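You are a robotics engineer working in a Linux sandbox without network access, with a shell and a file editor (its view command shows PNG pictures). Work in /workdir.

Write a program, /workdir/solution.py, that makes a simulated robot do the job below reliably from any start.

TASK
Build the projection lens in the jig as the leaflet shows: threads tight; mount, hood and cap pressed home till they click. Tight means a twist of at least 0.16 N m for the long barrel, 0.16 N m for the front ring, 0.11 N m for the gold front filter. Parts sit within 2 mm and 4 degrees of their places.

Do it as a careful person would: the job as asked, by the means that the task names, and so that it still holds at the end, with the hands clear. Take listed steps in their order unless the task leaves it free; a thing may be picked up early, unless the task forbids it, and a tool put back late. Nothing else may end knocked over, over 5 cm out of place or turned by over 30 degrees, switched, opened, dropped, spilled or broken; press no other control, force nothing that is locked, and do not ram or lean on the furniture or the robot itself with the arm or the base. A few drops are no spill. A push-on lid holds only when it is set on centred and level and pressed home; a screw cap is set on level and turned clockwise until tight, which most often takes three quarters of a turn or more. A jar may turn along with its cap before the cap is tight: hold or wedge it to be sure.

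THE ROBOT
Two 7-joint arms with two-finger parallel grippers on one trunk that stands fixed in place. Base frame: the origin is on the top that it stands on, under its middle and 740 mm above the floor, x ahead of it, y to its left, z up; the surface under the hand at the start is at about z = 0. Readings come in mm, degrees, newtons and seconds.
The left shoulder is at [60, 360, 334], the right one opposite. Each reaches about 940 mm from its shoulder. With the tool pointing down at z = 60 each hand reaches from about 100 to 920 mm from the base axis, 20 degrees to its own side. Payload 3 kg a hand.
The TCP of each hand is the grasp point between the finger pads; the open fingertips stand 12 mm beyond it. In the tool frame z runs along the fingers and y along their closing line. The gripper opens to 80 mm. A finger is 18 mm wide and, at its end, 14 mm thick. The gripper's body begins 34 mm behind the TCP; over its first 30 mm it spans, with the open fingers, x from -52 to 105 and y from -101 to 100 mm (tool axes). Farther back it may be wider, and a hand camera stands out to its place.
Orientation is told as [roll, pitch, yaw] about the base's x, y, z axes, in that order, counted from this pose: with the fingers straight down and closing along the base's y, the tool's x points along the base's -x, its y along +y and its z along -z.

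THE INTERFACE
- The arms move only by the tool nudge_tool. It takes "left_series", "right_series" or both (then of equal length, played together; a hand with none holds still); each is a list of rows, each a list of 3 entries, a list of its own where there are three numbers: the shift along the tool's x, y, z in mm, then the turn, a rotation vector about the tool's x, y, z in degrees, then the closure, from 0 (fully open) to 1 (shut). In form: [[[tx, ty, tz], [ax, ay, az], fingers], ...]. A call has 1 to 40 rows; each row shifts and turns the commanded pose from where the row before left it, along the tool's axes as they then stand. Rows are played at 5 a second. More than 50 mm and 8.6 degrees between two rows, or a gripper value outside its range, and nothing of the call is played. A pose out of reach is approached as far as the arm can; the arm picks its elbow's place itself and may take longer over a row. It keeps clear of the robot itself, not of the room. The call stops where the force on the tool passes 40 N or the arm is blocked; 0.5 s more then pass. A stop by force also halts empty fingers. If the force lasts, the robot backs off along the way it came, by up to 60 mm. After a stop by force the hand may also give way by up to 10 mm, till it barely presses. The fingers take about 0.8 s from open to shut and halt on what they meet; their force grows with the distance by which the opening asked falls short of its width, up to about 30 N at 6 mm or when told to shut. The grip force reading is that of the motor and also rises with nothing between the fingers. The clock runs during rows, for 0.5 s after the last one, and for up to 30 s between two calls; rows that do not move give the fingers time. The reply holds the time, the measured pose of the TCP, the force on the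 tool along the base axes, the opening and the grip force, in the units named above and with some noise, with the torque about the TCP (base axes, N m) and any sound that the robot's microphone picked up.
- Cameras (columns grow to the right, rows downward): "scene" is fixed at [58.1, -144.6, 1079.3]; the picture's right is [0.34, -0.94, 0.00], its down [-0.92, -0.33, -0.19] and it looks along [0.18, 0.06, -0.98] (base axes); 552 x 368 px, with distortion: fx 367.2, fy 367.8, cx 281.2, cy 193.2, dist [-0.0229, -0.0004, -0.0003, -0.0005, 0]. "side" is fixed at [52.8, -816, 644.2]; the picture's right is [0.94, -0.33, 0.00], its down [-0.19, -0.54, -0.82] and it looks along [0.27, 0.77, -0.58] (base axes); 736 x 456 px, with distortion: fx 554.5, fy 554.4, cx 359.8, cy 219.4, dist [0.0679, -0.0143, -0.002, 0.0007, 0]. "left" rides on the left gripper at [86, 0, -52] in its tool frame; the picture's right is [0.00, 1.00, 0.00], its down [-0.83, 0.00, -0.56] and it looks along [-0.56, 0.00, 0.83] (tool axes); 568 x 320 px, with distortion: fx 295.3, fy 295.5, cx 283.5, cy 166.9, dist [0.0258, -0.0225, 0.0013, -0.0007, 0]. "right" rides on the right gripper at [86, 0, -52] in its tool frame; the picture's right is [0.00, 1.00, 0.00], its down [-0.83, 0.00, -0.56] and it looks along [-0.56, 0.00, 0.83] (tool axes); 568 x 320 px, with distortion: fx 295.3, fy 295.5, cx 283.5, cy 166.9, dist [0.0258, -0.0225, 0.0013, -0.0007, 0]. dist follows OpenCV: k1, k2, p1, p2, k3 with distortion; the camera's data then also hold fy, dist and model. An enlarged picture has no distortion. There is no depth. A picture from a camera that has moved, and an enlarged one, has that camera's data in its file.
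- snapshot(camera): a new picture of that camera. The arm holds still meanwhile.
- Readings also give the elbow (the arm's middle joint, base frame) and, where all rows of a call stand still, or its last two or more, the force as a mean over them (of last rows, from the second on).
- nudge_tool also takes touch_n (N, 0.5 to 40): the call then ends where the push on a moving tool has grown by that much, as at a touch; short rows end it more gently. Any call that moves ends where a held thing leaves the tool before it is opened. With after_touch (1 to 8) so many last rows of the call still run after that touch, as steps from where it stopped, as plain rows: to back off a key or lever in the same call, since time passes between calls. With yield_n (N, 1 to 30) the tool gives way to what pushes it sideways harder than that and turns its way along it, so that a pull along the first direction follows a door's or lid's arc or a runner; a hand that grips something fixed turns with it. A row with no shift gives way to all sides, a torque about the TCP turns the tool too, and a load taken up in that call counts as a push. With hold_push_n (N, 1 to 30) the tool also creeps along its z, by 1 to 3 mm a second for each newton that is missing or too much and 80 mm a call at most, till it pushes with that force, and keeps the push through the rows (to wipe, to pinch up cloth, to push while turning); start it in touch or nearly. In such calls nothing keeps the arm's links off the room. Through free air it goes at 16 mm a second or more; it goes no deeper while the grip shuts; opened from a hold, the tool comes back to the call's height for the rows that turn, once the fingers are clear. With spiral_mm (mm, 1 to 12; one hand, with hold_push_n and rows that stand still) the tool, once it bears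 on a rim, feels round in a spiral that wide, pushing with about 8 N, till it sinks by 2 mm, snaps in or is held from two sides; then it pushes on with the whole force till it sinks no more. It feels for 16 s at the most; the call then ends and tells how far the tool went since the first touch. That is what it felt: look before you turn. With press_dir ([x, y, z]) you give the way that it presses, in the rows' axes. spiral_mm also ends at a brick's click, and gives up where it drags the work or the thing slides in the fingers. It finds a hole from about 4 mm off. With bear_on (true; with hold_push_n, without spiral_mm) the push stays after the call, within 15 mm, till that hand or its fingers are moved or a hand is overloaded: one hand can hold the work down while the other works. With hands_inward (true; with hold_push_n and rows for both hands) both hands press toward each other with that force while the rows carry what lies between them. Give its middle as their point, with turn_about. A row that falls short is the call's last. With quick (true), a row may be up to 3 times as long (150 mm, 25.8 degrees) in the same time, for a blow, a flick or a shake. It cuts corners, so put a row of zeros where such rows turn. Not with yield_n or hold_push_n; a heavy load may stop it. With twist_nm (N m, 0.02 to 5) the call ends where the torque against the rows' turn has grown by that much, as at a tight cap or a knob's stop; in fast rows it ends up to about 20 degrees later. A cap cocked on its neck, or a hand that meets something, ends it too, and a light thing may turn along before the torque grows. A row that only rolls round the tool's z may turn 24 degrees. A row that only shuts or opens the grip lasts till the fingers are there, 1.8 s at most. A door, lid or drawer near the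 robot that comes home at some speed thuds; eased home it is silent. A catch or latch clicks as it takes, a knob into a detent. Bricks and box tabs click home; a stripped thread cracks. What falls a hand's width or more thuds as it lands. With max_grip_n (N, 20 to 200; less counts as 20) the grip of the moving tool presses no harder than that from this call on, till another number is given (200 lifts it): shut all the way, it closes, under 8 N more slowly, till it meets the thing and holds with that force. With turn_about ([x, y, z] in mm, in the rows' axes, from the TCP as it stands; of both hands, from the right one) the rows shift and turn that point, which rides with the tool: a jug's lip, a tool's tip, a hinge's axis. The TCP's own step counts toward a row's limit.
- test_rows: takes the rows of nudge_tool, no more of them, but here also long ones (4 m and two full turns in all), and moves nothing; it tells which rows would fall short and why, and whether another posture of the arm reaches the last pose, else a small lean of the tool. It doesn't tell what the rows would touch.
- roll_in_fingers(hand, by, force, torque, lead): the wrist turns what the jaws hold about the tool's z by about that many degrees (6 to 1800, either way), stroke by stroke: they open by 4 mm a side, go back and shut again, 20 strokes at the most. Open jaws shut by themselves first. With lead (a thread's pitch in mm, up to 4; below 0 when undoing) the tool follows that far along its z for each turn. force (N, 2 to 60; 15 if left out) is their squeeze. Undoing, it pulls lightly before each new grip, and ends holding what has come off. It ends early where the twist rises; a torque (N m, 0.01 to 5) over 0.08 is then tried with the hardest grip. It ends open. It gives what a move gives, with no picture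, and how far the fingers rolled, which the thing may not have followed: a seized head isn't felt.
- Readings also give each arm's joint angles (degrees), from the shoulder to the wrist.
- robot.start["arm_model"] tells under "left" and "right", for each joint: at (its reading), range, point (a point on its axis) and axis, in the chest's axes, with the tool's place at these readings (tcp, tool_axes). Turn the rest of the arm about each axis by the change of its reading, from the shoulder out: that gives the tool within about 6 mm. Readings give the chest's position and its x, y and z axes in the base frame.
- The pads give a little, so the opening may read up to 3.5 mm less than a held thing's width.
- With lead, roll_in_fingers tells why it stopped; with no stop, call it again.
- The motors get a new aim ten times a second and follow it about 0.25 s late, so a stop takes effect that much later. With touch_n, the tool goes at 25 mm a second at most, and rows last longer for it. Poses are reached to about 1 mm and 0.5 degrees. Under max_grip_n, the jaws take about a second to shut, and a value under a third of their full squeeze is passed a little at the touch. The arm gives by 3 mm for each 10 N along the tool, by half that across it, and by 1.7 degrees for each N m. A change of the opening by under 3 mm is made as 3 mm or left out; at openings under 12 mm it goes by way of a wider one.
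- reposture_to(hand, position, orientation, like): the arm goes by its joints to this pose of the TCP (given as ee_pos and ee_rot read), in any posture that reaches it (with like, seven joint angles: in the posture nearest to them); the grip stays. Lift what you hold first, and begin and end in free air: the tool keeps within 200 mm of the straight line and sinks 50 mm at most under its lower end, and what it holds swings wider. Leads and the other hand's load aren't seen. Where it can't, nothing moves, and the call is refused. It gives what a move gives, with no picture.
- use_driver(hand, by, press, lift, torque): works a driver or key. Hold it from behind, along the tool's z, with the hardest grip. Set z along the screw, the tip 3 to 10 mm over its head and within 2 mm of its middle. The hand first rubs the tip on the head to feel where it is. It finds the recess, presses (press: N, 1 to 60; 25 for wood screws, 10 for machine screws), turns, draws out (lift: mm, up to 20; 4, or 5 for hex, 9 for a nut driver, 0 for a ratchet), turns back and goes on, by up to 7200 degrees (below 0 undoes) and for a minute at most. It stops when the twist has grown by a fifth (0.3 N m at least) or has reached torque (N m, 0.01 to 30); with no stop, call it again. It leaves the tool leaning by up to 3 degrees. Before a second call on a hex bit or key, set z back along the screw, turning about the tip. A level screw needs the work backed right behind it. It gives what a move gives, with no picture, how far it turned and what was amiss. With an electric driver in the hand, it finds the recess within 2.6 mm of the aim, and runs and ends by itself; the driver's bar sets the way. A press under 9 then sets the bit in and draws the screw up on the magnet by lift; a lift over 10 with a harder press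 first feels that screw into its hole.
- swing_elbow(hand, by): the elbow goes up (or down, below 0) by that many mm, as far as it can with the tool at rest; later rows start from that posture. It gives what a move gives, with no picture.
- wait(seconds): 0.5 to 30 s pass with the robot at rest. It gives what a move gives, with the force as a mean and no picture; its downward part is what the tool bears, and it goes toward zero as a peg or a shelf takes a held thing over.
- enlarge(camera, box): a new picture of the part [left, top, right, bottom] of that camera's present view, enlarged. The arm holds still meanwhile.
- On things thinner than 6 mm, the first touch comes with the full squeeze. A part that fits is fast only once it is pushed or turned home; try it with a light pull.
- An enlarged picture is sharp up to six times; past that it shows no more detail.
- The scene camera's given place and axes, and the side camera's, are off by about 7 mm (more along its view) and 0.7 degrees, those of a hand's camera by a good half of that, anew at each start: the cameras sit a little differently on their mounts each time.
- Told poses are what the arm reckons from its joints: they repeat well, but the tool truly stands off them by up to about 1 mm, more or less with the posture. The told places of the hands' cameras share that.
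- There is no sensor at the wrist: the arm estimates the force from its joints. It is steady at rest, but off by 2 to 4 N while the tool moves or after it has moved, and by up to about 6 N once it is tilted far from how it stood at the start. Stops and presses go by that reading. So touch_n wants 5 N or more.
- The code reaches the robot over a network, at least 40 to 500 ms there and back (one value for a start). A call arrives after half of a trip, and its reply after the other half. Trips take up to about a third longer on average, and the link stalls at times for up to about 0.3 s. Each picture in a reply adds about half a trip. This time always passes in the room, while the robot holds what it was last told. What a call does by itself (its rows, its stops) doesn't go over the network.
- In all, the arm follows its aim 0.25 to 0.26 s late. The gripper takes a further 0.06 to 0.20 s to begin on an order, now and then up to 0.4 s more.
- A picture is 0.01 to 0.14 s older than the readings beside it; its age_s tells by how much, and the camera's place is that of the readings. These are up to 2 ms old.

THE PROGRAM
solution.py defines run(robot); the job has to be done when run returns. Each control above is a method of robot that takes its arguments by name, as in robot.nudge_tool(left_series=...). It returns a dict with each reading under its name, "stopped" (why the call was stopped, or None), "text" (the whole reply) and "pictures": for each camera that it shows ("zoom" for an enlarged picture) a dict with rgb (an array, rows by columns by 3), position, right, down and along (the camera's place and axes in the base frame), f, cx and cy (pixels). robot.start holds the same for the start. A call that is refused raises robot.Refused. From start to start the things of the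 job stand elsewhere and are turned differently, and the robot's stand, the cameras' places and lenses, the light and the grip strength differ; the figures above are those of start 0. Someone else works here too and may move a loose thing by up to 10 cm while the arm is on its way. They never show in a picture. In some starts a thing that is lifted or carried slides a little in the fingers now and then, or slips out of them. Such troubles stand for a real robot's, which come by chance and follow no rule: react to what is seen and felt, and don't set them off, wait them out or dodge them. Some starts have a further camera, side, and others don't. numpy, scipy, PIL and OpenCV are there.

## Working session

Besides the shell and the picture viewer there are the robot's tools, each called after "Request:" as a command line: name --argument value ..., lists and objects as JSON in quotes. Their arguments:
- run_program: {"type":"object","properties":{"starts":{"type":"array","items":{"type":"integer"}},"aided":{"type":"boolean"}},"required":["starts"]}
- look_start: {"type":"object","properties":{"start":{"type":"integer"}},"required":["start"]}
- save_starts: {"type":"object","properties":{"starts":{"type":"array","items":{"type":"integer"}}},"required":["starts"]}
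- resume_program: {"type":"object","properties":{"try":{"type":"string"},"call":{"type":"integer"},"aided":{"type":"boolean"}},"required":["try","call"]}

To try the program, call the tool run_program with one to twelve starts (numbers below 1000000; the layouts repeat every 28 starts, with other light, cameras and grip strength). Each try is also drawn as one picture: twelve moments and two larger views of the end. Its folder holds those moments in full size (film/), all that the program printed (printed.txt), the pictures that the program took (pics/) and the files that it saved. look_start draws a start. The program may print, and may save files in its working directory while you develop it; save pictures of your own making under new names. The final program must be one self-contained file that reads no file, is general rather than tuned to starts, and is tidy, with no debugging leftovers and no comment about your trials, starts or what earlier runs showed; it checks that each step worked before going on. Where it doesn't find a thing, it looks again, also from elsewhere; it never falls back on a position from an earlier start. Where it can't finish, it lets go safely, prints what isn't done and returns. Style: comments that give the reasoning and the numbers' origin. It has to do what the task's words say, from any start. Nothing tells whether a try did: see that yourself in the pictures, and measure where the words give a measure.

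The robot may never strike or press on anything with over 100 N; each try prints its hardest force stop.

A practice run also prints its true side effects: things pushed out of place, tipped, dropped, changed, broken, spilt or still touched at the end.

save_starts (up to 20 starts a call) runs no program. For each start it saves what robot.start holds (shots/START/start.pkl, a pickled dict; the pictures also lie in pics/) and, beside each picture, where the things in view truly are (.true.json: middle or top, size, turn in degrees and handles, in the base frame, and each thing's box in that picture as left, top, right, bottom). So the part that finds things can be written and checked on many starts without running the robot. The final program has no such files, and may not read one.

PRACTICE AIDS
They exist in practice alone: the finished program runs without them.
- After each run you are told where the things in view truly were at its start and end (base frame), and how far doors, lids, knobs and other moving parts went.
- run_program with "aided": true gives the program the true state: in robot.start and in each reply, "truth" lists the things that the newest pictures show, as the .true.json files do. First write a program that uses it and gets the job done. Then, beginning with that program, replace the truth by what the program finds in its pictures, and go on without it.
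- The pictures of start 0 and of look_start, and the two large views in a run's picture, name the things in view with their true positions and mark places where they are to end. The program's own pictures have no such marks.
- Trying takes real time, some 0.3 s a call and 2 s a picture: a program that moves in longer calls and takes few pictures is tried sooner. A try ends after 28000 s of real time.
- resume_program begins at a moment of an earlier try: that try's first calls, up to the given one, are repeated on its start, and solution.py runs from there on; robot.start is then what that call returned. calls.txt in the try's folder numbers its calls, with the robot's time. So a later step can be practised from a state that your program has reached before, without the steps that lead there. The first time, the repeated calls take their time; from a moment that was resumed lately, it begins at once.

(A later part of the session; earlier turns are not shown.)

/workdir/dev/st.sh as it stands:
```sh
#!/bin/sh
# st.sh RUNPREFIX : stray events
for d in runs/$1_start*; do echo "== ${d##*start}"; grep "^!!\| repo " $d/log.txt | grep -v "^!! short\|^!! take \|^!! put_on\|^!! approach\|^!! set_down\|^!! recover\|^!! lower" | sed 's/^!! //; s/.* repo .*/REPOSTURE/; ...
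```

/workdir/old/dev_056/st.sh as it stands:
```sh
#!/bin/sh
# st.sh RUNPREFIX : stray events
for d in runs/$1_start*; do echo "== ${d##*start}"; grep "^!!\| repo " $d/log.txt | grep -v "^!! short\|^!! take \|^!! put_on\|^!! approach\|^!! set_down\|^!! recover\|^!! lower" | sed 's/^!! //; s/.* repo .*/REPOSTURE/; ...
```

Request:
run_program --starts '[213,214,215,216,217,218,219,220,221,222]' --aided true

```text
start 213: the program ran to its end; ended at 1147 s after 1320 calls; force stops 0; side effects: none; picture: runs/056_start213/film.png
truly, at the start (base frame, mm): gold lens cell middle [326.0, 55.0, 8.0], turned 151.0 degrees; spacer ring middle [398.0, 171.0, 7.0], turned -22.0 degrees; red lens cell middle [128.0, -45.0, 8.0], turned -164.0 degrees; aperture stop middle [161.0, -143.0, 7.0], turned -52.0 degrees; green lens cell middle [396.0, 44.0, 8.0], turned 104.0 degrees; spacer ring middle [280.0, 170.0, 7.0], turned 89.0 degrees; blue lens cell middle [220.0, 79.0, 8.0], turned -50.0 degrees; aperture ring middle [240.0, -413.0, 8.0], turned -148.0 degrees; orange trim ring middle [101.0, -234.0, 6.0], turned 41.0 degrees; ribbed focus ring middle [335.0, -483.0, 22.0], turned 72.0 degrees; square lens mount middle [290.0, -191.0, 10.0], turned -36.0 degrees; long barrel middle [446.0, -440.0, 25.0], turned -94.0 degrees; front ring middle [221.0, -41.0, 10.0], turned -59.0 degrees; gold front filter middle [388.0, -309.0, 7.0], turned 134.0 degrees; lens hood middle [418.0, -196.0, 14.0], turned -7.0 degrees; white lens cap middle [285.0, -325.0, 8.0], turned -96.0 degrees
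truly, at the end (base frame, mm): gold lens cell middle [326.0, 55.0, 8.0], turned 151.0 degrees; spacer ring middle [401.0, 185.0, 7.0], turned -22.0 degrees; red lens cell middle [128.0, -45.0, 8.0], turned -164.0 degrees; aperture stop middle [256.0, -70.0, 7.0], turned -144.0 degrees; green lens cell middle [396.0, 44.0, 8.0], turned 104.0 degrees; spacer ring middle [280.0, 170.0, 7.0], turned 89.0 degrees; blue lens cell middle [220.0, 79.0, 8.0], turned -50.0 degrees; aperture ring middle [240.0, -413.0, 8.0], turned -148.0 degrees; orange trim ring middle [101.0, -234.0, 6.0], turned 41.0 degrees; ribbed focus ring middle [335.0, -483.0, 22.0], turned 72.0 degrees; square lens mount middle [327.0, -271.0, 10.0], turned -60.0 degrees; long barrel middle [461.0, -439.0, 25.0], turned -2.0 degrees; front ring middle [219.0, -40.0, 10.0], turned -60.0 degrees; gold front filter middle [435.0, 104.0, 7.0], turned -76.0 degrees; lens hood middle [418.0, -196.0, 14.0], turned -7.0 degrees; white lens cap middle [247.0, -118.0, 8.0], turned -30.0 degrees
Not done: square mount, gold cell, spacer ring, red cell, aperture stop, green cell, spacer ring, blue cell, long barrel, aperture ring, orange trim ring, focus ring, front ring, gold front filter, lens hood, white cap.
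calls 1320 time 1146.6 MB 332

start 214: the program ran to its end; ended at 2468 s after 1507 calls; force stops 0; side effects: none; picture: runs/056_start214/film.png
truly, at the start (base frame, mm): gold lens cell middle [197.0, -50.0, 8.0], turned 175.0 degrees; spacer ring middle [268.0, -50.0, 7.0], turned 6.0 degrees; red lens cell middle [264.0, 111.0, 8.0], turned -10.0 degrees; aperture stop middle [209.0, 293.0, 7.0], turned -66.0 degrees; green lens cell middle [347.0, 99.0, 8.0], turned 89.0 degrees; spacer ring middle [155.0, 113.0, 7.0], turned -178.0 degrees; blue lens cell middle [427.0, -20.0, 8.0], turned -27.0 degrees; aperture ring middle [340.0, -260.0, 8.0], turned 98.0 degrees; orange trim ring middle [140.0, -251.0, 6.0], turned -171.0 degrees; ribbed focus ring middle [635.0, -502.0, 22.0], turned -118.0 degrees; square lens mount middle [504.0, -30.0, 10.0], turned -107.0 degrees; long barrel middle [410.0, -443.0, 25.0], turned 75.0 degrees; front ring middle [268.0, -165.0, 10.0], turned 102.0 degrees; gold front filter middle [485.0, -233.0, 7.0], turned 15.0 degrees; lens hood middle [502.0, -124.0, 14.0], turned 138.0 degrees; white lens cap middle [294.0, -434.0, 8.0], turned -180.0 degrees
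truly, at the end (base frame, mm): 
Not done: square mount, gold cell, spacer ring, red cell, aperture stop, green cell, spacer ring, blue cell, long barrel, aperture ring, orange trim ring, focus ring, front ring, gold front filter, lens hood, white cap.
calls 1507 time 2467.8 MB 332

start 215: the program ran to its end; ended at 1377 s after 1409 calls; force stops 0; side effects: none; picture: runs/056_start215/film.png
truly, at the start (base frame, mm): gold lens cell middle [442.0, 169.0, 8.0], turned 162.0 degrees; spacer ring middle [172.0, 175.0, 7.0], turned -14.0 degrees; red lens cell middle [246.0, 302.0, 8.0], turned 30.0 degrees; aperture stop middle [487.0, 101.0, 7.0], turned -32.0 degrees; green lens cell middle [417.0, 278.0, 8.0], turned -131.0 degrees; spacer ring middle [359.0, -171.0, 7.0], turned -56.0 degrees; blue lens cell middle [601.0, 250.0, 8.0], turned 8.0 degrees; aperture ring middle [267.0, -168.0, 8.0], turned 110.0 degrees; orange trim ring middle [550.0, -410.0, 6.0], turned 114.0 degrees; ribbed focus ring middle [458.0, -260.0, 22.0], turned -105.0 degrees; square lens mount middle [263.0, 144.0, 10.0], turned 153.0 degrees; long barrel middle [324.0, -396.0, 25.0], turned 67.0 degrees; front ring middle [436.0, -147.0, 10.0], turned -177.0 degrees; gold front filter middle [273.0, -257.0, 7.0], turned 110.0 degrees; lens hood middle [507.0, -7.0, 14.0], turned 40.0 degrees; white lens cap middle [625.0, -301.0, 8.0], turned -11.0 degrees
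truly, at the end (base frame, mm): gold lens cell middle [442.0, 169.0, 8.0], turned 162.0 degrees; spacer ring middle [61.0, -237.0, 7.0], turned -156.0 degrees; red lens cell middle [246.0, 302.0, 8.0], turned 30.0 degrees; aperture stop middle [71.0, 15.0, 7.0], turned 170.0 degrees; green lens cell middle [417.0, 278.0, 8.0], turned -131.0 degrees; spacer ring middle [359.0, -171.0, 7.0], turned -56.0 degrees; blue lens cell middle [601.0, 250.0, 8.0], turned 8.0 degrees; aperture ring middle [267.0, -168.0, 8.0], turned 110.0 degrees; orange trim ring middle [550.0, -410.0, 6.0], turned 114.0 degrees; ribbed focus ring middle [458.0, -260.0, 22.0], turned -105.0 degrees; square lens mount middle [263.0, 144.0, 10.0], turned 153.0 degrees; long barrel middle [324.0, -396.0, 25.0], turned 67.0 degrees; front ring middle [426.0, -415.0, 10.0], turned -72.0 degrees; gold front filter middle [396.0, 90.0, 7.0], turned 128.0 degrees; lens hood middle [507.0, -7.0, 14.0], turned 40.0 degrees; white lens cap middle [701.0, -285.0, 8.0], turned -14.0 degrees
Not done: square mount, gold cell, spacer ring, red cell, aperture stop, green cell, spacer ring, blue cell, long barrel, aperture ring, orange trim ring, focus ring, front ring, gold front filter, lens hood, white cap.
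calls 1409 time 1377.1 MB 332

start 216: the program ran to its end; ended at 1316 s after 1175 calls; force stops 0; side effects: pl spacer2 on the floor; picture: runs/056_start216/film.png
truly, at the start (base frame, mm): gold lens cell middle [243.0, 250.0, 8.0], turned -171.0 degrees; spacer ring middle [285.0, 127.0, 7.0], turned -90.0 degrees; red lens cell middle [193.0, 160.0, 8.0], turned 46.0 degrees; aperture stop middle [599.0, 251.0, 7.0], turned -143.0 degrees; green lens cell middle [454.0, 105.0, 8.0], turned -125.0 degrees; spacer ring middle [254.0, 55.0, 7.0], turned 81.0 degrees; blue lens cell middle [530.0, 68.0, 8.0], turned -12.0 degrees; aperture ring middle [388.0, 186.0, 8.0], turned 106.0 degrees; orange trim ring middle [271.0, -83.0, 6.0], turned 133.0 degrees; ribbed focus ring middle [475.0, -288.0, 22.0], turned -72.0 degrees; square lens mount middle [174.0, 83.0, 10.0], turned 75.0 degrees; long barrel middle [519.0, -395.0, 25.0], turned 66.0 degrees; front ring middle [335.0, -224.0, 10.0], turned -144.0 degrees; gold front filter middle [187.0, -142.0, 7.0], turned 0.0 degrees; lens hood middle [513.0, -29.0, 14.0], turned -149.0 degrees; white lens cap middle [367.0, -423.0, 8.0], turned 8.0 degrees
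truly, at the end (base frame, mm): gold lens cell middle [232.0, 264.0, 8.0], turned 178.0 degrees; spacer ring middle [396.0, -153.0, 7.0], turned 31.0 degrees; red lens cell middle [193.0, 160.0, 8.0], turned 46.0 degrees; aperture stop middle [599.0, 251.0, 7.0], turned -143.0 degrees; green lens cell middle [454.0, 105.0, 8.0], turned -125.0 degrees; spacer ring middle [-2133.0, -1113.0, -720.0], turned 24.0 degrees; blue lens cell middle [530.0, 68.0, 8.0], turned -12.0 degrees; aperture ring middle [388.0, 186.0, 8.0], turned 106.0 degrees; orange trim ring middle [271.0, -83.0, 6.0], turned 133.0 degrees; ribbed focus ring middle [475.0, -288.0, 22.0], turned -72.0 degrees; square lens mount middle [174.0, 83.0, 10.0], turned 75.0 degrees; long barrel middle [287.0, 529.0, 25.0], turned 107.0 degrees; front ring middle [624.0, -362.0, 10.0], turned -100.0 degrees; gold front filter middle [378.0, 100.0, 7.0], turned 31.0 degrees; lens hood middle [513.0, -29.0, 14.0], turned -149.0 degrees; white lens cap middle [304.0, -9.0, 8.0], turned 70.0 degrees
Not done: square mount, gold cell, spacer ring, red cell, aperture stop, green cell, spacer ring, blue cell, long barrel, aperture ring, orange trim ring, focus ring, front ring, gold front filter, lens hood, white cap.
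calls 1175 time 1315.9 MB 332

start 217: the program ran to its end; ended at 2646 s after 1640 calls; force stops 0; side effects: pl filter on the floor; picture: runs/056_start217/film.png
truly, at the start (base frame, mm): gold lens cell middle [499.0, -50.0, 8.0], turned 74.0 degrees; spacer ring middle [103.0, -38.0, 7.0], turned -127.0 degrees; red lens cell middle [510.0, 29.0, 8.0], turned 15.0 degrees; aperture stop middle [190.0, -45.0, 7.0], turned 163.0 degrees; green lens cell middle [362.0, 141.0, 8.0], turned -124.0 degrees; spacer ring middle [201.0, 161.0, 7.0], turned 97.0 degrees; blue lens cell middle [234.0, -164.0, 8.0], turned -145.0 degrees; aperture ring middle [301.0, -380.0, 8.0], turned -91.0 degrees; orange trim ring middle [470.0, -573.0, 6.0], turned -13.0 degrees; ribbed focus ring middle [559.0, -426.0, 22.0], turned -18.0 degrees; square lens mount middle [254.0, 267.0, 10.0], turned 101.0 degrees; long barrel middle [436.0, -259.0, 25.0], turned 50.0 degrees; front ring middle [238.0, -470.0, 10.0], turned -170.0 degrees; gold front filter middle [252.0, -294.0, 7.0], turned 17.0 degrees; lens hood middle [501.0, -149.0, 14.0], turned 98.0 degrees; white lens cap middle [324.0, -470.0, 8.0], turned -155.0 degrees
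truly, at the end (base frame, mm): gold lens cell middle [499.0, -50.0, 8.0], turned 74.0 degrees; spacer ring middle [103.0, -38.0, 7.0], turned -127.0 degrees; red lens cell middle [395.0, -476.0, 8.0], turned 158.0 degrees; aperture stop middle [465.0, 43.0, 7.0], turned -75.0 degrees; green lens cell middle [362.0, 141.0, 8.0], turned -124.0 degrees; spacer ring middle [201.0, 161.0, 7.0], turned 97.0 degrees; blue lens cell middle [234.0, -164.0, 8.0], turned -145.0 degrees; aperture ring middle [301.0, -380.0, 8.0], turned -91.0 degrees; orange trim ring middle [470.0, -573.0, 6.0], turned -13.0 degrees; ribbed focus ring middle [559.0, -426.0, 22.0], turned -18.0 degrees; square lens mount middle [254.0, 267.0, 10.0], turned 101.0 degrees; long barrel middle [440.0, -262.0, 25.0], turned -28.0 degrees; front ring middle [238.0, -470.0, 10.0], turned -170.0 degrees; gold front filter middle [-873.0, -2629.0, -714.0], turned -87.0 degrees; lens hood middle [395.0, -372.0, 14.0], turned 121.0 degrees; white lens cap middle [297.0, 44.0, 8.0], turned 163.0 degrees
Not done: square mount, gold cell, spacer ring, red cell, aperture stop, green cell, spacer ring, blue cell, long barrel, aperture ring, orange trim ring, focus ring, front ring, gold front filter, lens hood, white cap.
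calls 1640 time 2645.8 MB 332

start 218: the program ran to its end; ended at 1478 s after 1474 calls; force stops 0; side effects: pl front on the floor; picture: runs/056_start218/film.png
truly, at the start (base frame, mm): gold lens cell middle [360.0, 181.0, 8.0], turned -77.0 degrees; spacer ring middle [458.0, 105.0, 7.0], turned 69.0 degrees; red lens cell middle [310.0, 416.0, 8.0], turned 165.0 degrees; aperture stop middle [175.0, 100.0, 7.0], turned -46.0 degrees; green lens cell middle [432.0, 247.0, 8.0], turned -33.0 degrees; spacer ring middle [282.0, 25.0, 7.0], turned 1.0 degrees; blue lens cell middle [496.0, -68.0, 8.0], turned -60.0 degrees; aperture ring middle [181.0, -161.0, 8.0], turned -88.0 degrees; orange trim ring middle [174.0, -298.0, 6.0], turned 74.0 degrees; ribbed focus ring middle [519.0, -240.0, 22.0], turned -174.0 degrees; square lens mount middle [233.0, 251.0, 10.0], turned 110.0 degrees; long barrel middle [491.0, -378.0, 25.0], turned 177.0 degrees; front ring middle [314.0, -248.0, 10.0], turned 12.0 degrees; gold front filter middle [430.0, -289.0, 7.0], turned 48.0 degrees; lens hood middle [475.0, -148.0, 14.0], turned -85.0 degrees; white lens cap middle [376.0, -410.0, 8.0], turned 56.0 degrees
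truly, at the end (base frame, mm): 
Stopped: it found no way there; nothing moved.
Not done: square mount, gold cell, spacer ring, red cell, aperture stop, green cell, spacer ring, blue cell, long barrel, aperture ring, orange trim ring, focus ring, front ring, gold front filter, lens hood, white cap.
calls 1473 time 1478.0 MB 332

start 219: the program ran to its end; ended at 875 s after 845 calls; force stops 0; side effects: pl barrel on the floor; picture: runs/056_start219/film.png
truly, at the start (base frame, mm): gold lens cell middle [290.0, -45.0, 8.0], turned 1.0 degrees; spacer ring middle [301.0, 96.0, 7.0], turned 70.0 degrees; red lens cell middle [138.0, 55.0, 8.0], turned 165.0 degrees; aperture stop middle [426.0, 99.0, 7.0], turned -133.0 degrees; green lens cell middle [393.0, -9.0, 8.0], turned 102.0 degrees; spacer ring middle [515.0, -166.0, 7.0], turned -8.0 degrees; blue lens cell middle [502.0, -20.0, 8.0], turned -24.0 degrees; aperture ring middle [190.0, -326.0, 8.0], turned 67.0 degrees; orange trim ring middle [613.0, -527.0, 6.0], turned 74.0 degrees; ribbed focus ring middle [532.0, -437.0, 22.0], turned 43.0 degrees; square lens mount middle [169.0, -29.0, 10.0], turned 5.0 degrees; long barrel middle [468.0, -278.0, 25.0], turned 7.0 degrees; front ring middle [343.0, -291.0, 10.0], turned -106.0 degrees; gold front filter middle [314.0, -410.0, 7.0], turned -58.0 degrees; lens hood middle [267.0, -130.0, 14.0], turned 171.0 degrees; white lens cap middle [320.0, -544.0, 8.0], turned 105.0 degrees
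truly, at the end (base frame, mm): gold lens cell middle [290.0, -44.0, 8.0], turned 0.0 degrees; spacer ring middle [301.0, 96.0, 7.0], turned 70.0 degrees; red lens cell middle [138.0, 55.0, 8.0], turned 165.0 degrees; aperture stop middle [289.0, -85.0, 7.0], turned -62.0 degrees; green lens cell middle [393.0, -9.0, 8.0], turned 102.0 degrees; spacer ring middle [515.0, -166.0, 7.0], turned -8.0 degrees; blue lens cell middle [502.0, -20.0, 8.0], turned -24.0 degrees; aperture ring middle [190.0, -326.0, 8.0], turned 67.0 degrees; orange trim ring middle [613.0, -527.0, 6.0], turned 74.0 degrees; ribbed focus ring middle [532.0, -437.0, 22.0], turned 43.0 degrees; square lens mount middle [169.0, -29.0, 10.0], turned 5.0 degrees; long barrel middle [-78.0, 112.0, -715.0], turned -69.0 degrees; front ring middle [367.0, -233.0, 10.0], turned -99.0 degrees; gold front filter middle [399.0, -437.0, 7.0], turned 135.0 degrees; lens hood middle [261.0, -129.0, 14.0], turned 170.0 degrees; white lens cap middle [283.0, -612.0, 8.0], turned 105.0 degrees
Not done: square mount, gold cell, spacer ring, red cell, aperture stop, green cell, spacer ring, blue cell, long barrel, aperture ring, orange trim ring, focus ring, front ring, gold front filter, lens hood, white cap.
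calls 845 time 874.9 MB 332

start 220: the program ran to its end; ended at 1322 s after 1044 calls; force stops 0; side effects: none; picture: runs/056_start220/film.png
truly, at the start (base frame, mm): gold lens cell middle [370.0, 145.0, 8.0], turned 13.0 degrees; spacer ring middle [237.0, -9.0, 7.0], turned 99.0 degrees; red lens cell middle [189.0, 105.0, 8.0], turned 134.0 degrees; aperture stop middle [408.0, 222.0, 7.0], turned 8.0 degrees; green lens cell middle [207.0, 339.0, 8.0], turned -62.0 degrees; spacer ring middle [403.0, 343.0, 7.0], turned -22.0 degrees; blue lens cell middle [460.0, -96.0, 8.0], turned 74.0 degrees; aperture ring middle [456.0, 70.0, 8.0], turned -47.0 degrees; orange trim ring middle [93.0, -62.0, 6.0], turned 101.0 degrees; ribbed focus ring middle [323.0, -157.0, 22.0], turned -41.0 degrees; square lens mount middle [318.0, 248.0, 10.0], turned 14.0 degrees; long barrel middle [445.0, -230.0, 25.0], turned -104.0 degrees; front ring middle [160.0, -252.0, 10.0], turned 78.0 degrees; gold front filter middle [244.0, -253.0, 7.0], turned 33.0 degrees; lens hood middle [331.0, -287.0, 14.0], turned -168.0 degrees; white lens cap middle [560.0, -326.0, 8.0], turned 126.0 degrees
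truly, at the end (base frame, mm): 
Not done: square mount, gold cell, spacer ring, red cell, aperture stop, green cell, spacer ring, blue cell, long barrel, aperture ring, orange trim ring, focus ring, front ring, gold front filter, lens hood, white cap.
calls 1044 time 1321.4 MB 332

start 221: the program ran to its end; ended at 2236 s after 2084 calls; force stops 0; side effects: pl cap on the floor; picture: runs/056_start221/film.png
truly, at the start (base frame, mm): gold lens cell middle [511.0, 192.0, 8.0], turned -63.0 degrees; spacer ring middle [349.0, 92.0, 7.0], turned 8.0 degrees; red lens cell middle [468.0, 368.0, 8.0], turned -77.0 degrees; aperture stop middle [277.0, -137.0, 7.0], turned -17.0 degrees; green lens cell middle [309.0, 312.0, 8.0], turned 87.0 degrees; spacer ring middle [515.0, -18.0, 7.0], turned 58.0 degrees; blue lens cell middle [430.0, 153.0, 8.0], turned -141.0 degrees; aperture ring middle [230.0, -400.0, 8.0], turned -53.0 degrees; orange trim ring middle [145.0, -59.0, 6.0], turned 117.0 degrees; ribbed focus ring middle [501.0, -399.0, 22.0], turned 157.0 degrees; square lens mount middle [330.0, 201.0, 10.0], turned 80.0 degrees; long barrel middle [448.0, -156.0, 25.0], turned -6.0 degrees; front ring middle [523.0, -244.0, 10.0], turned -146.0 degrees; gold front filter middle [208.0, -309.0, 7.0], turned -89.0 degrees; lens hood middle [350.0, -429.0, 14.0], turned 12.0 degrees; white lens cap middle [348.0, -262.0, 8.0], turned -75.0 degrees
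truly, at the end (base frame, mm): gold lens cell middle [511.0, 192.0, 8.0], turned -63.0 degrees; spacer ring middle [349.0, 92.0, 7.0], turned 8.0 degrees; red lens cell middle [624.0, -288.0, 8.0], turned -106.0 degrees; aperture stop middle [307.0, -62.0, 7.0], turned -21.0 degrees; green lens cell middle [309.0, 312.0, 8.0], turned 87.0 degrees; spacer ring middle [515.0, -18.0, 7.0], turned 58.0 degrees; blue lens cell middle [430.0, 153.0, 8.0], turned -141.0 degrees; aperture ring middle [230.0, -400.0, 8.0], turned -53.0 degrees; orange trim ring middle [145.0, -59.0, 6.0], turned 117.0 degrees; ribbed focus ring middle [501.0, -399.0, 22.0], turned 157.0 degrees; square lens mount middle [347.0, -145.0, 10.0], turned 27.0 degrees; long barrel middle [448.0, -156.0, 25.0], turned -6.0 degrees; front ring middle [523.0, -244.0, 10.0], turned -146.0 degrees; gold front filter middle [410.0, -291.0, 7.0], turned 51.0 degrees; lens hood middle [350.0, -429.0, 14.0], turned 12.0 degrees; white lens cap middle [-289.0, -496.0, -732.0], turned 30.0 degrees
Not done: square mount, gold cell, spacer ring, red cell, aperture stop, green cell, spacer ring, blue cell, long barrel, aperture ring, orange trim ring, focus ring, front ring, gold front filter, lens hood, white cap.
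calls 2084 time 2235.7 MB 347

start 222: the program ran to its end; ended at 2377 s after 1875 calls; force stops 0; side effects: none; picture: runs/056_start222/film.png
truly, at the start (base frame, mm): gold lens cell middle [100.0, -7.0, 8.0], turned -11.0 degrees; spacer ring middle [217.0, 245.0, 7.0], turned -36.0 degrees; red lens cell middle [310.0, 254.0, 8.0], turned -121.0 degrees; aperture stop middle [450.0, -6.0, 7.0], turned 102.0 degrees; green lens cell middle [443.0, 69.0, 8.0], turned -25.0 degrees; spacer ring middle [337.0, 111.0, 7.0], turned -104.0 degrees; blue lens cell middle [239.0, 125.0, 8.0], turned -131.0 degrees; aperture ring middle [211.0, 32.0, 8.0], turned 78.0 degrees; orange trim ring middle [233.0, -231.0, 6.0], turned 132.0 degrees; ribbed focus ring middle [521.0, -236.0, 22.0], turned -39.0 degrees; square lens mount middle [124.0, 128.0, 10.0], turned -35.0 degrees; long barrel middle [474.0, -419.0, 25.0], turned -5.0 degrees; front ring middle [138.0, -88.0, 10.0], turned -126.0 degrees; gold front filter middle [288.0, -148.0, 7.0], turned 96.0 degrees; lens hood middle [405.0, -210.0, 14.0], turned -25.0 degrees; white lens cap middle [312.0, -380.0, 8.0], turned -173.0 degrees
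truly, at the end (base frame, mm): gold lens cell middle [100.0, -7.0, 8.0], turned -11.0 degrees; spacer ring middle [217.0, 245.0, 7.0], turned -36.0 degrees; red lens cell middle [310.0, 254.0, 8.0], turned -121.0 degrees; aperture stop middle [596.0, -282.0, 7.0], turned -169.0 degrees; green lens cell middle [443.0, 69.0, 8.0], turned -25.0 degrees; spacer ring middle [335.0, 109.0, 7.0], turned -111.0 degrees; blue lens cell middle [239.0, 125.0, 8.0], turned -131.0 degrees; aperture ring middle [211.0, 32.0, 8.0], turned 78.0 degrees; orange trim ring middle [233.0, -231.0, 6.0], turned 132.0 degrees; ribbed focus ring middle [521.0, -236.0, 22.0], turned -39.0 degrees; square lens mount middle [161.0, 21.0, 11.0], turned 133.0 degrees; long barrel middle [474.0, -419.0, 25.0], turned -5.0 degrees; front ring middle [254.0, -169.0, 10.0], turned 72.0 degrees; gold front filter middle [373.0, -508.0, 7.0], turned -96.0 degrees; lens hood middle [405.0, -210.0, 14.0], turned -25.0 degrees; white lens cap middle [602.0, -403.0, 8.0], turned -176.0 degrees
Not done: square mount, gold cell, spacer ring, red cell, aperture stop, green cell, spacer ring, blue cell, long barrel, aperture ring, orange trim ring, focus ring, front ring, gold front filter, lens hood, white cap.
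calls 1875 time 2376.7 MB 345
```

```bash
cd /workdir; cp -r dev old/dev_056; dev/st.sh 056 420
```

```text
== 213
white cap|S:found 0|r10 v4 m0.35 t0 = t0 z8 err0|END found
gold front filter|S:found 0|r10 v4 m0.32 t0 = t0 z7 err0|END found|drop failed the square mount is not where it was seen|S:found 0|r10 v3 m0.34 t0 = t0 z10 err0|END found|drop failed the long barrel SLIP|S:found 0|END found
aperture stop|S:missing 0|r85 v4 m0.28 t51 = t50 z17 err1|r15 v4 m0.37 t50 = t50 z17 err1|MISHAP the jaws closed to 1.3 mm, which is not the aperture |S:missing 0|r85 v4 m0.28 t0 = t0 z7 err0|r15 v4 m0.38 t0 = t0 z7 err0|END found|

== 214
white cap|S:found 0|r10 v4 m0.37 t0 = t0 z8 err0|END found
gold front filter|S:found 0|r10 v4 m0.28 t0 = t0 z7 err0|END found
aperture stop|S:missing 0|r85 v4 m0.49 t99 = t90 z20 err307|r15 v4 m0.70 t132 = t90 z20 err309|r15 v4 m0.98 t109 = t90 z20 err342|r15 v4 m0.96 t66 = t90 z20 err334|r85 v4 m0.47 t56 = t90 z20 err326|r15 v4 m0.75 t114 = t90 z20 err323|r15 v4 m0.69 t94 = t90 z20 err332|r15 v4 m0.94 t65 = t90 z20 err356|S:missing 0|r85 v4 m0.74 t64 = t90 z20 err353|r15 v4 m0.92 t115 = t90 z20 err337|r15 v4 m0.94 t49 = t90 z20 err361|r15 
square mount|S:found 0|r10 v4 m0.20 t179 = t179 z10 err1|52>-30|r30 v4 m0.37 t177 = t180 z10 err0|52>-30|r30 v4 m0.14 t179 | ?|52>-30|r30 v4 m0.38 t179 | ?|52>-30|r30 v4 m0.43 t178 | ?|-12>-10|r30 v4 m0.36 t176 | ?|END found|no drop pose|drop failed the lens hood SLIP|S:found 0|r10 v4 m0.29 t0 | ?|END found|

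== 215
drop failed the white cap is not where it was seen|S:found 0|r10 v1 - = t0 z8 err-1|END found
gold front filter|S:found 0|r10 v4 m0.26 t0 = t0 z7 err0|END found
aperture stop|S:missing 1|REPOSTURE|r15 v2 m1.18 t40 = t77 z20 err224|r85 v4 m0.71 t89 = t74 z20 err294|r15 v4 m0.94 t111 = t71 z20 err279|r15 v4 m1.01 t117 = t69 z20 err369|r15 v4 m1.05 t138 = t64 z19 err342|r85 v4 m0.46 t142 = t0 z7 err389|r15 v4 m0.72 t139 = t0 z7 err397|r15 v4 m1.00 t114 = t0 z7 err355|S:found 0|r10 v3 m0.50 t2 = t0 z7 err0|END found
spacer ring|S:found 0|r10 v4 m0.30 t0 = t0 z7 err1|r10 v1 - = t0 z7 err-1|END found
front ring|S:found 0|r10 v4 m0.39 t179 | ?|-24>52|MISHAP the left arm was stopped: out of reach|S:missing 1|r15 v4 m0.39 t90 = t90 z28 err0|-24>52|r30 v4 m0.26 t0 = t0 z10 err0|END found|

== 216
white cap|S:found 0|r10 v4 m0.36 t0 = t0 z8 err0|END found
gold front filter|S:found 0|r10 v4 m0.29 t0 = t0 z7 err0|END found
long barrel|S:found 0|END found
spacer ring|S:missing 0|r10 v4 m0.29 t0 = t0 z7 err0|r85 v4 m0.47 t90 = t0 z7 err174|r15 v4 m0.70 t59 = t0 z7 err154|r15 v4 m0.70 t65 = t0 z7 err229|r15 v4 m0.66 t66 = t0 z7 err151|r85 v4 m0.31 t61 = t0 z7 err2|r15 v4 m0.48 t17 = t0 z7 err2|r15 v4 m0.69 t65 = t0 z7 err184|r15 v4 m0.71 t112 = t0 z7 err201|0>-18|r30 v4 m0.22 t1 = t0 z7 err0|END found
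front ring|S:found 0|r10 v4 m0.36 t179 = t180 z10 err0|-24>52|r30 v4 m0.33 t90 = t90 z28 err0|-24>52|r30 v4 m0.28 t178 = t180 z10 err0|-24>52|r30 v4 m0.33 t90 = t90 z28 err1|0>0|r30 v4 m0.35 t89 = t90 z28 err0|-12>52|r30 v4 m0.25 t0 = t0 z10 err0|END found|

== 217
white cap|S:found 0|r10 v4 m0.40 t18 = t19 z15 err0|-12>-24|r30 v4 m0.34 t0 = t0 z8 err0|END found
gold front filter|S:missing 0|r85 v4 m0.85 t65 = t78 z-714 err2920|r15 v4 m1.01 t69 = t78 z-714 err2934|r15 v4 m0.96 t62 = t78 z-714 err2905|r15 v4 m1.00 t69 = t78 z-714 err2938|r85 v4 m0.85 t67 = t78 z-714 err2932|r15 v4 m1.10 t61 = t78 z-714 err2926|r15 v4 m1.08 t72 = t78 z-714 err2890|r15 v4 m1.05 t59 = t78 z-714 err2899|S:missing 0|r85 v4 m0.85 t65 = t78 z-714 err2919|r15 v4 m1.01 t62 = t78 z-714 err2920|r15 v4 m
lens hood|S:missing 0|r85 v4 m0.38 t57 = t58 z32 err0|r15 v4 m0.43 t58 = t58 z32 err1|35>-24|r30 v4 m0.26 t0 = t0 z14 err0|END found
aperture stop|S:found 0|r10 v4 m0.38 t156 = t156 z14 err0|25>-28|MISHAP the aperture stop SLIP|S:found 0|r10 v4 m0.35 t0 = t0 z7 err0|END found
red cell|S:missing 1|r15 v4 m0.42 t36 = t36 z16 err0|0>-26|r30 v4 m0.32 t0 = t0 z8 err1|END found|

== 218
white cap|S:found 1|r10 v4 m0.38 t0 = t0 z8 err0|END found
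gold front filter|S:found 0|r10 v4 m0.25 t0 = t0 z7 err0|END found
front ring|S:missing 1|r15 v1 - | ?|r85 v4 m0.56 t28 | ?|r15 v4 m0.98 t132 | ?|r15 v4 m0.95 t65 | ?|r15 v4 m0.94 t69 | ?|r85 v4 m0.74 t38 | ?|r15 v4 m1.02 t129 | ?|r15 v4 m0.96 t115 | ?|r15 v4 m0.96 t121 | ?|S:missing 1|r15 v1 - | ?|r85 v4 m0.61 t50 | ?|r15 v4 m1.00 t54 | ?|r15 v4 m0.98 t48 | ?|r15 v4 m0.99 t117 | ?|r85 v4 m0.74 t40 | ?|r15 v4 m1.00 t119 | ?|r15 v4 m0.95 t103 | ?|r15 v4 m0.91 t62 | ?|S:missing 1|REPO

== 219
drop failed the white cap is not where it was seen|S:found 0|r10 v4 m0.35 t0 = t0 z8 err0|END found
gold front filter|S:missing 0|r85 v4 m0.32 t23 = t23 z15 err1|REPOSTURE|r15 v4 m0.27 t23 = t23 z15 err0|25>50|r30 v4 m0.21 t0 = t0 z7 err0|END found|drop failed the front ring SLIP|S:found 0|r10 v4 m0.31 t0 = t0 z10 err0|END found
long barrel|S:found 0|END found
aperture stop|S:found 0|r10 v4 m0.46 t0 = t0 z7 err1|END found|

== 220
white cap|S:found 0|r10 v4 m0.36 t0 = t0 z8 err0|END found
gold front filter|S:found 0|r10 v4 m0.28 t0 = t0 z7 err0|END found
lens hood|S:missing 0|r85 v4 m0.28 t9 = t9 z29 err1|r15 v4 m0.33 t9 = t9 z29 err0|0>-10|r30 v4 m0.26 t0 = t0 z14 err0|END found
square mount|S:found 0|r10 v4 m0.28 t177 = t177 z11 err0|52>-30|MISHAP the square mount SLIP|survey the right arm was stopped: out of reach|MISHAP the right arm was stopped: out of reach|S:found 0|r10 v4 m0.27 t177 = t176 z11 err0|52>-30|r30 v4 m0.14 t180 = t180 z10 err0|52>-30|r30 v4 m0.16 t179 = t180 z10 err0|52>-30|r30 v4 m0.16 t179 = t180 z10 err0|-24>52|r30 v4 m0.62 t121 | ?|MISHAP neither hand can get at the sq
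long barrel|S:found 0|END found|

== 221
white cap|S:missing 0|r85 v4 m0.51 t93 = t0 z-732 err1143|r15 v4 m0.70 t69 = t0 z-732 err1137|r15 v4 m0.74 t175 = t0 z-732 err1112|r15 v4 m0.70 t170 = t0 z-732 err1112|r85 v4 m0.57 t178 = t0 z-732 err1114|r15 v4 m0.75 t124 = t0 z-732 err1124|r15 v4 m0.67 t62 = t0 z-732 err1143|r15 v4 m0.67 t166 = t0 z-732 err1125|S:missing 0|r85 v4 m0.56 t178 = t0 z-732 err1113|r15 v4 m0.75 t179 = t0 z-732 err1113|r15 v4 m0.79 t115 =
gold front filter|S:found 0|r10 v4 m0.53 t179 = t180 z7 err0|52>-30|r30 v4 m0.20 t0 = t0 z7 err0|END found|drop failed the aperture stop SLIP|S:found 0|r10 v4 m0.33 t0 = t0 z7 err1|END found
red cell|S:found 0|r10 v4 m0.47 t179 = t180 z8 err0|52>-28|r30 v4 m0.25 t0 = t0 z8 err0|END found|REPOSTURE
square mount|S:found 0|r10 v4 m0.15 t179 | ?|45>-30|r30 v4 m0.45 t177 = t180 z10 err0|-24>52|MISHAP the left arm was stopped: out of reach|S:found 0|r10 v4 m0.16 t179 = t180 z10 err0|52>-30|r30 v4 m0.15 t179 = t180 z10 err0|52>-30|r30 v4 m0.25 t177 = t180 z10 err0|52>-30|r30 v4 m0.15 t179 = t180 z10 err0|52>-30|r30 v4 m0.15 t179 = t180 z10 err0|52>-30|r30 v4 m0.15 t179 = t180 z10 err0|END found|

== 222
white cap|S:missing 2|r15 v4 m1.09 t71 = t173 z21 err399|r15 v4 m0.87 t57 = t173 z21 err730|r85 v4 m0.29 t172 = t173 z21 err0|r15 v4 m0.49 t173 = t173 z21 err0|r85 v4 m0.29 t172 = t173 z21 err0|r15 v4 m0.49 t170 = t173 z21 err0|r15 v4 m1.09 t67 = t173 z21 err132|r15 v4 m0.64 t155 = t173 z21 err9|0>-8|r30 v3 m0.24 t179 = t180 z8 err0|REPOSTURE|-24>52|r30 v4 m0.38 t102 = t103 z30 err0|-24>52|r30 v4 m0.32 t0 = t0 z8 err
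gold front filter|S:missing 1|r15 v4 m1.10 t119 = t22 z15 err670|r85 v4 m0.39 t22 = t22 z15 err0|r15 v4 m0.28 t22 = t22 z15 err0|25>38|r30 v4 m0.21 t0 = t0 z7 err0|END found
front ring|S:found 0|r10 v4 m0.33 t0 = t0 z10 err1|END found
square mount|S:found 1|r10 v4 m0.56 t177 = t177 z11 err0|MISHAP the hand did not get down to the square mount|S:missing 2|r15 v4 m0.60 t73 = t177 z11 err16|r15 v4 m0.78 t134 = t177 z11 err711|r85 v4 m0.59 t90 = t177 z11 err161|r15 v4 m0.71 t131 = t177 z11 err175|r15 v4 m0.76 t119 = t177 z11 err170|r15 v4 m0.77 t131 = t177 z11 err181|r85 v4 m0.49 t62 = t177 z11 err197|r15 v4 m0.73 t110 = t177 z11 err200|r15 v4 m1.01 t
aperture stop|S:found 2|r10 v4 m0.34 t34 = t34 z14 err1|25>-6|r30 v3 m0.25 t1 = t0 z7 err0|END found|
```

```bash
cd /workdir && wc -l dev/p*.py && cat dev/p0_head.py dev/p1_parts.py
```

```text
   20 dev/p0_head.py
   86 dev/p1_parts.py
  334 dev/p2_motion.py
  144 dev/p3_vision.py
  269 dev/p4_survey.py
  127 dev/p4b_stray.py
  653 dev/p5_job.py
 1633 total
"""Builds the projection lens in its jig, in the order that the leaflet shows.

The hand cameras find the parts, the jig and the leaflet, and each camera is calibrated on the jig. Every part
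is looked at again just before it is gripped, lowered by touch, and measured once it is in place. Clicks are
counted by ear and threads are tightened by torque. Units are mm, degrees, N and N m, in the base frame.
"""

import copy
import dataclasses
import functools
import itertools
import math
import re

import cv2
import numpy as np
from scipy import ndimage
from scipy.optimize import least_squares
from scipy.spatial.transform import Rotation

# --------------------------------------------------------------------------- the things of the job

# Sizes and colours are measured in calibrated close-ups. A colour is told against the blue mat beside it, so
# that light and colour cast drop out: log brightness, log red over green, log blue over green.
BLACK, SILVER, WHITE = (-0.60, 0.30, -0.20), (0.48, 0.30, -0.21), (0.58, 0.32, -0.25)
GOLD, RED, ORANGE = (0.0, 0.53, -1.02), (-0.18, 1.19, -0.27), (0.0, 0.86, -0.91)
GREEN, BLUE = (-0.18, -0.42, -0.75), (-0.09, -0.11, 0.36)
PURPLE_GLASS, BLUE_GLASS = (-0.05, 0.45, 0.26), (-0.08, 0.11, 0.16)
TEAL_GLASS, GREY_GLASS = (-0.05, -0.09, -0.16), (-0.27, 0.23, 0.01)
SHADE, DEEP_SHADE = (-0.35, 0.05, -0.02), (-0.95, 0.06, -0.03)      # the mat, seen through a ring
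COLOUR_SPREAD = (1.3, 0.45, 0.45)       # so far off is another colour; metal and shade vary the brightness most


@dataclasses.dataclass(frozen=True)
class Part:
    """Heights count from the part's foot as it stands on the table, which is also how it goes into the lens."""
    name: str
    joint: str          # how it is put on: stack, slide, screw or click
    radius: float
    height: float
    grip: float         # height of the TCP; the fingertips then stay clear of whatever the part sits on
    width: float        # what the jaws read on it
    seat: float         # height of its foot in the finished lens
    travel: float       # how far above that it first comes to rest: on its thread or on its catch
    rims: tuple         # radius and height of the circles that show as edges from above
    paint: tuple        # radius, height and colour of circles on its faces
    under: tuple = ()   # its rims from below, the widest first; none if it is alike either way up


SPIGOT = ((19.9, 4.7), (16.4, 0.3), (13.8, 0))


def cell(name, seat, colour, glass):
    return Part(name, "stack", 20, 16.5, 17.5, 39.2, seat, 0, ((19.9, 15.9), (16.7, 15.7), (13.8, 11.6)),
                ((18.4, 16.4, colour), (8, 12, glass)), SPIGOT)


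def spacer(seat):
    return Part("spacer ring", "stack", 20, 14.5, 17.5, 39.2, seat, 0, ((19.9, 13.9), (16.7, 13.8), (13.7, 9.6)),
                ((18.4, 14.4, SILVER), (3, 9, SHADE)), SPIGOT)


MOUNT = Part("square mount", "click", 20, 20, 19, 39.2, 10, 1.3, ((19.3, 19.4), (16.7, 19.4), (12.7, 15.1)),
             ((18.2, 19.8, SILVER), (7, 15, GREY_GLASS), (24.5, 5, SILVER)), ((27, 0), (12.7, 0)))
BARREL = Part("long barrel", "screw", 27, 95, 80, 46.6, 17.5, 3, ((23.2, 93.9), (16.7, 95)), ((20.5, 95, BLACK),), ((27, 0), (20.5, 0)))
FILTER = Part("gold front filter", "screw", 26, 14, 17.5, 50.9, 116, 1.7, ((25.6, 13.2), (20.9, 12.9)),
              ((23.3, 13.5, GOLD), (15, 13, PURPLE_GLASS)), ((25.6, 4.3), (22.7, 0.3), (20.9, 0.3)))
HOOD = Part("lens hood", "click", 29.5, 28, 22, 58.5, 120, 1.5, ((29.1, 27.6), (26.2, 27.2)),
            ((27.8, 28, BLACK), (8, 0, DEEP_SHADE)))
CAP = Part("white cap", "click", 29, 15, 18, 57.2, 142, 1.3, ((28.6, 14.3), (23, 15)), ((26, 14.8, WHITE), (15, 14.5, WHITE)),
           ((28.6, 6.3), (25.7, 0.3)))

# The leaflet's steps 2 to 17. Each cell and spacer has a spigot that sinks 4.5 mm into the one below.
STEPS = (
    MOUNT,
    cell("gold cell", 25.5, GOLD, PURPLE_GLASS),
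    spacer(37.5),
    cell("red cell", 47.5, RED, BLUE_GLASS),
    Part("aperture stop", "stack", 20, 14.5, 17.5, 39.2, 59.5, 0, ((19.9, 13.8), (16.8, 13.5), (6.9, 8.6)),
         ((18.4, 14.4, BLACK), (11, 9, BLACK)), SPIGOT),
    cell("green cell", 69.5, GREEN, PURPLE_GLASS),
    spacer(81.5),
    cell("blue cell", 91.5, BLUE, TEAL_GLASS),
    BARREL,
    Part("aperture ring", "slide", 27.5, 16, 15, 53.2, 27, 0, ((26.8, 15.6), (23.7, 15)), ((25.3, 15.8, SILVER), (8, 0, SHADE))),
    Part("orange trim ring", "slide", 27.5, 11, 14, 53.2, 43, 0, ((26.9, 10.5), (23.7, 10)), ((25.2, 11, ORANGE), (8, 0, SHADE))),
    Part("focus ring", "slide", 28, 44, 38, 55.3, 54, 0, ((27.4, 43.6), (23.7, 43)), ((25.7, 43.5, BLACK), (8, 10, DEEP_SHADE))),
    Part("front ring", "screw", 27.5, 21, 18, 53.8, 99, 3, ((26.7, 20.1), (23.2, 19.7), (17.6, 15.6)),
         ((25.3, 21, BLACK), (20, 16.3, BLACK)), ((26.8, 0.3), (23.7, 1), (17.8, 13.3))),
    FILTER,
    HOOD,
    CAP,
)

# The barrel on its side rests on the flange and on the far end of the tube, so its axis dips toward that end.
LYING_BARREL = dataclasses.replace(BARREL, height=54, grip=25, rims=(), paint=())
TUBE_RADIUS, FLANGE_LENGTH, BAND_LENGTH, BARREL_DIP = 23.7, 9.5, 12.0, 2.0
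MOUNT_HALF, MOUNT_PLATE = 27.0, 5.0
PITCH = 1.0                     # of all three threads

JIG_PLATE = np.array([54.0, 64.0])                  # half sizes
PLATE_TOP, FRAME_TOP = 10.0, 15.1
FRAME_OUTER, FRAME_INNER = 35.3, 27.3               # half sizes of the pale frame round the pocket
TOWER_RADIUS = 31.0
LEAFLET_WIDTH, LEAFLET_TOP, LEAFLET_SLOPE = 420.0, 275.0, math.radians(61)
```

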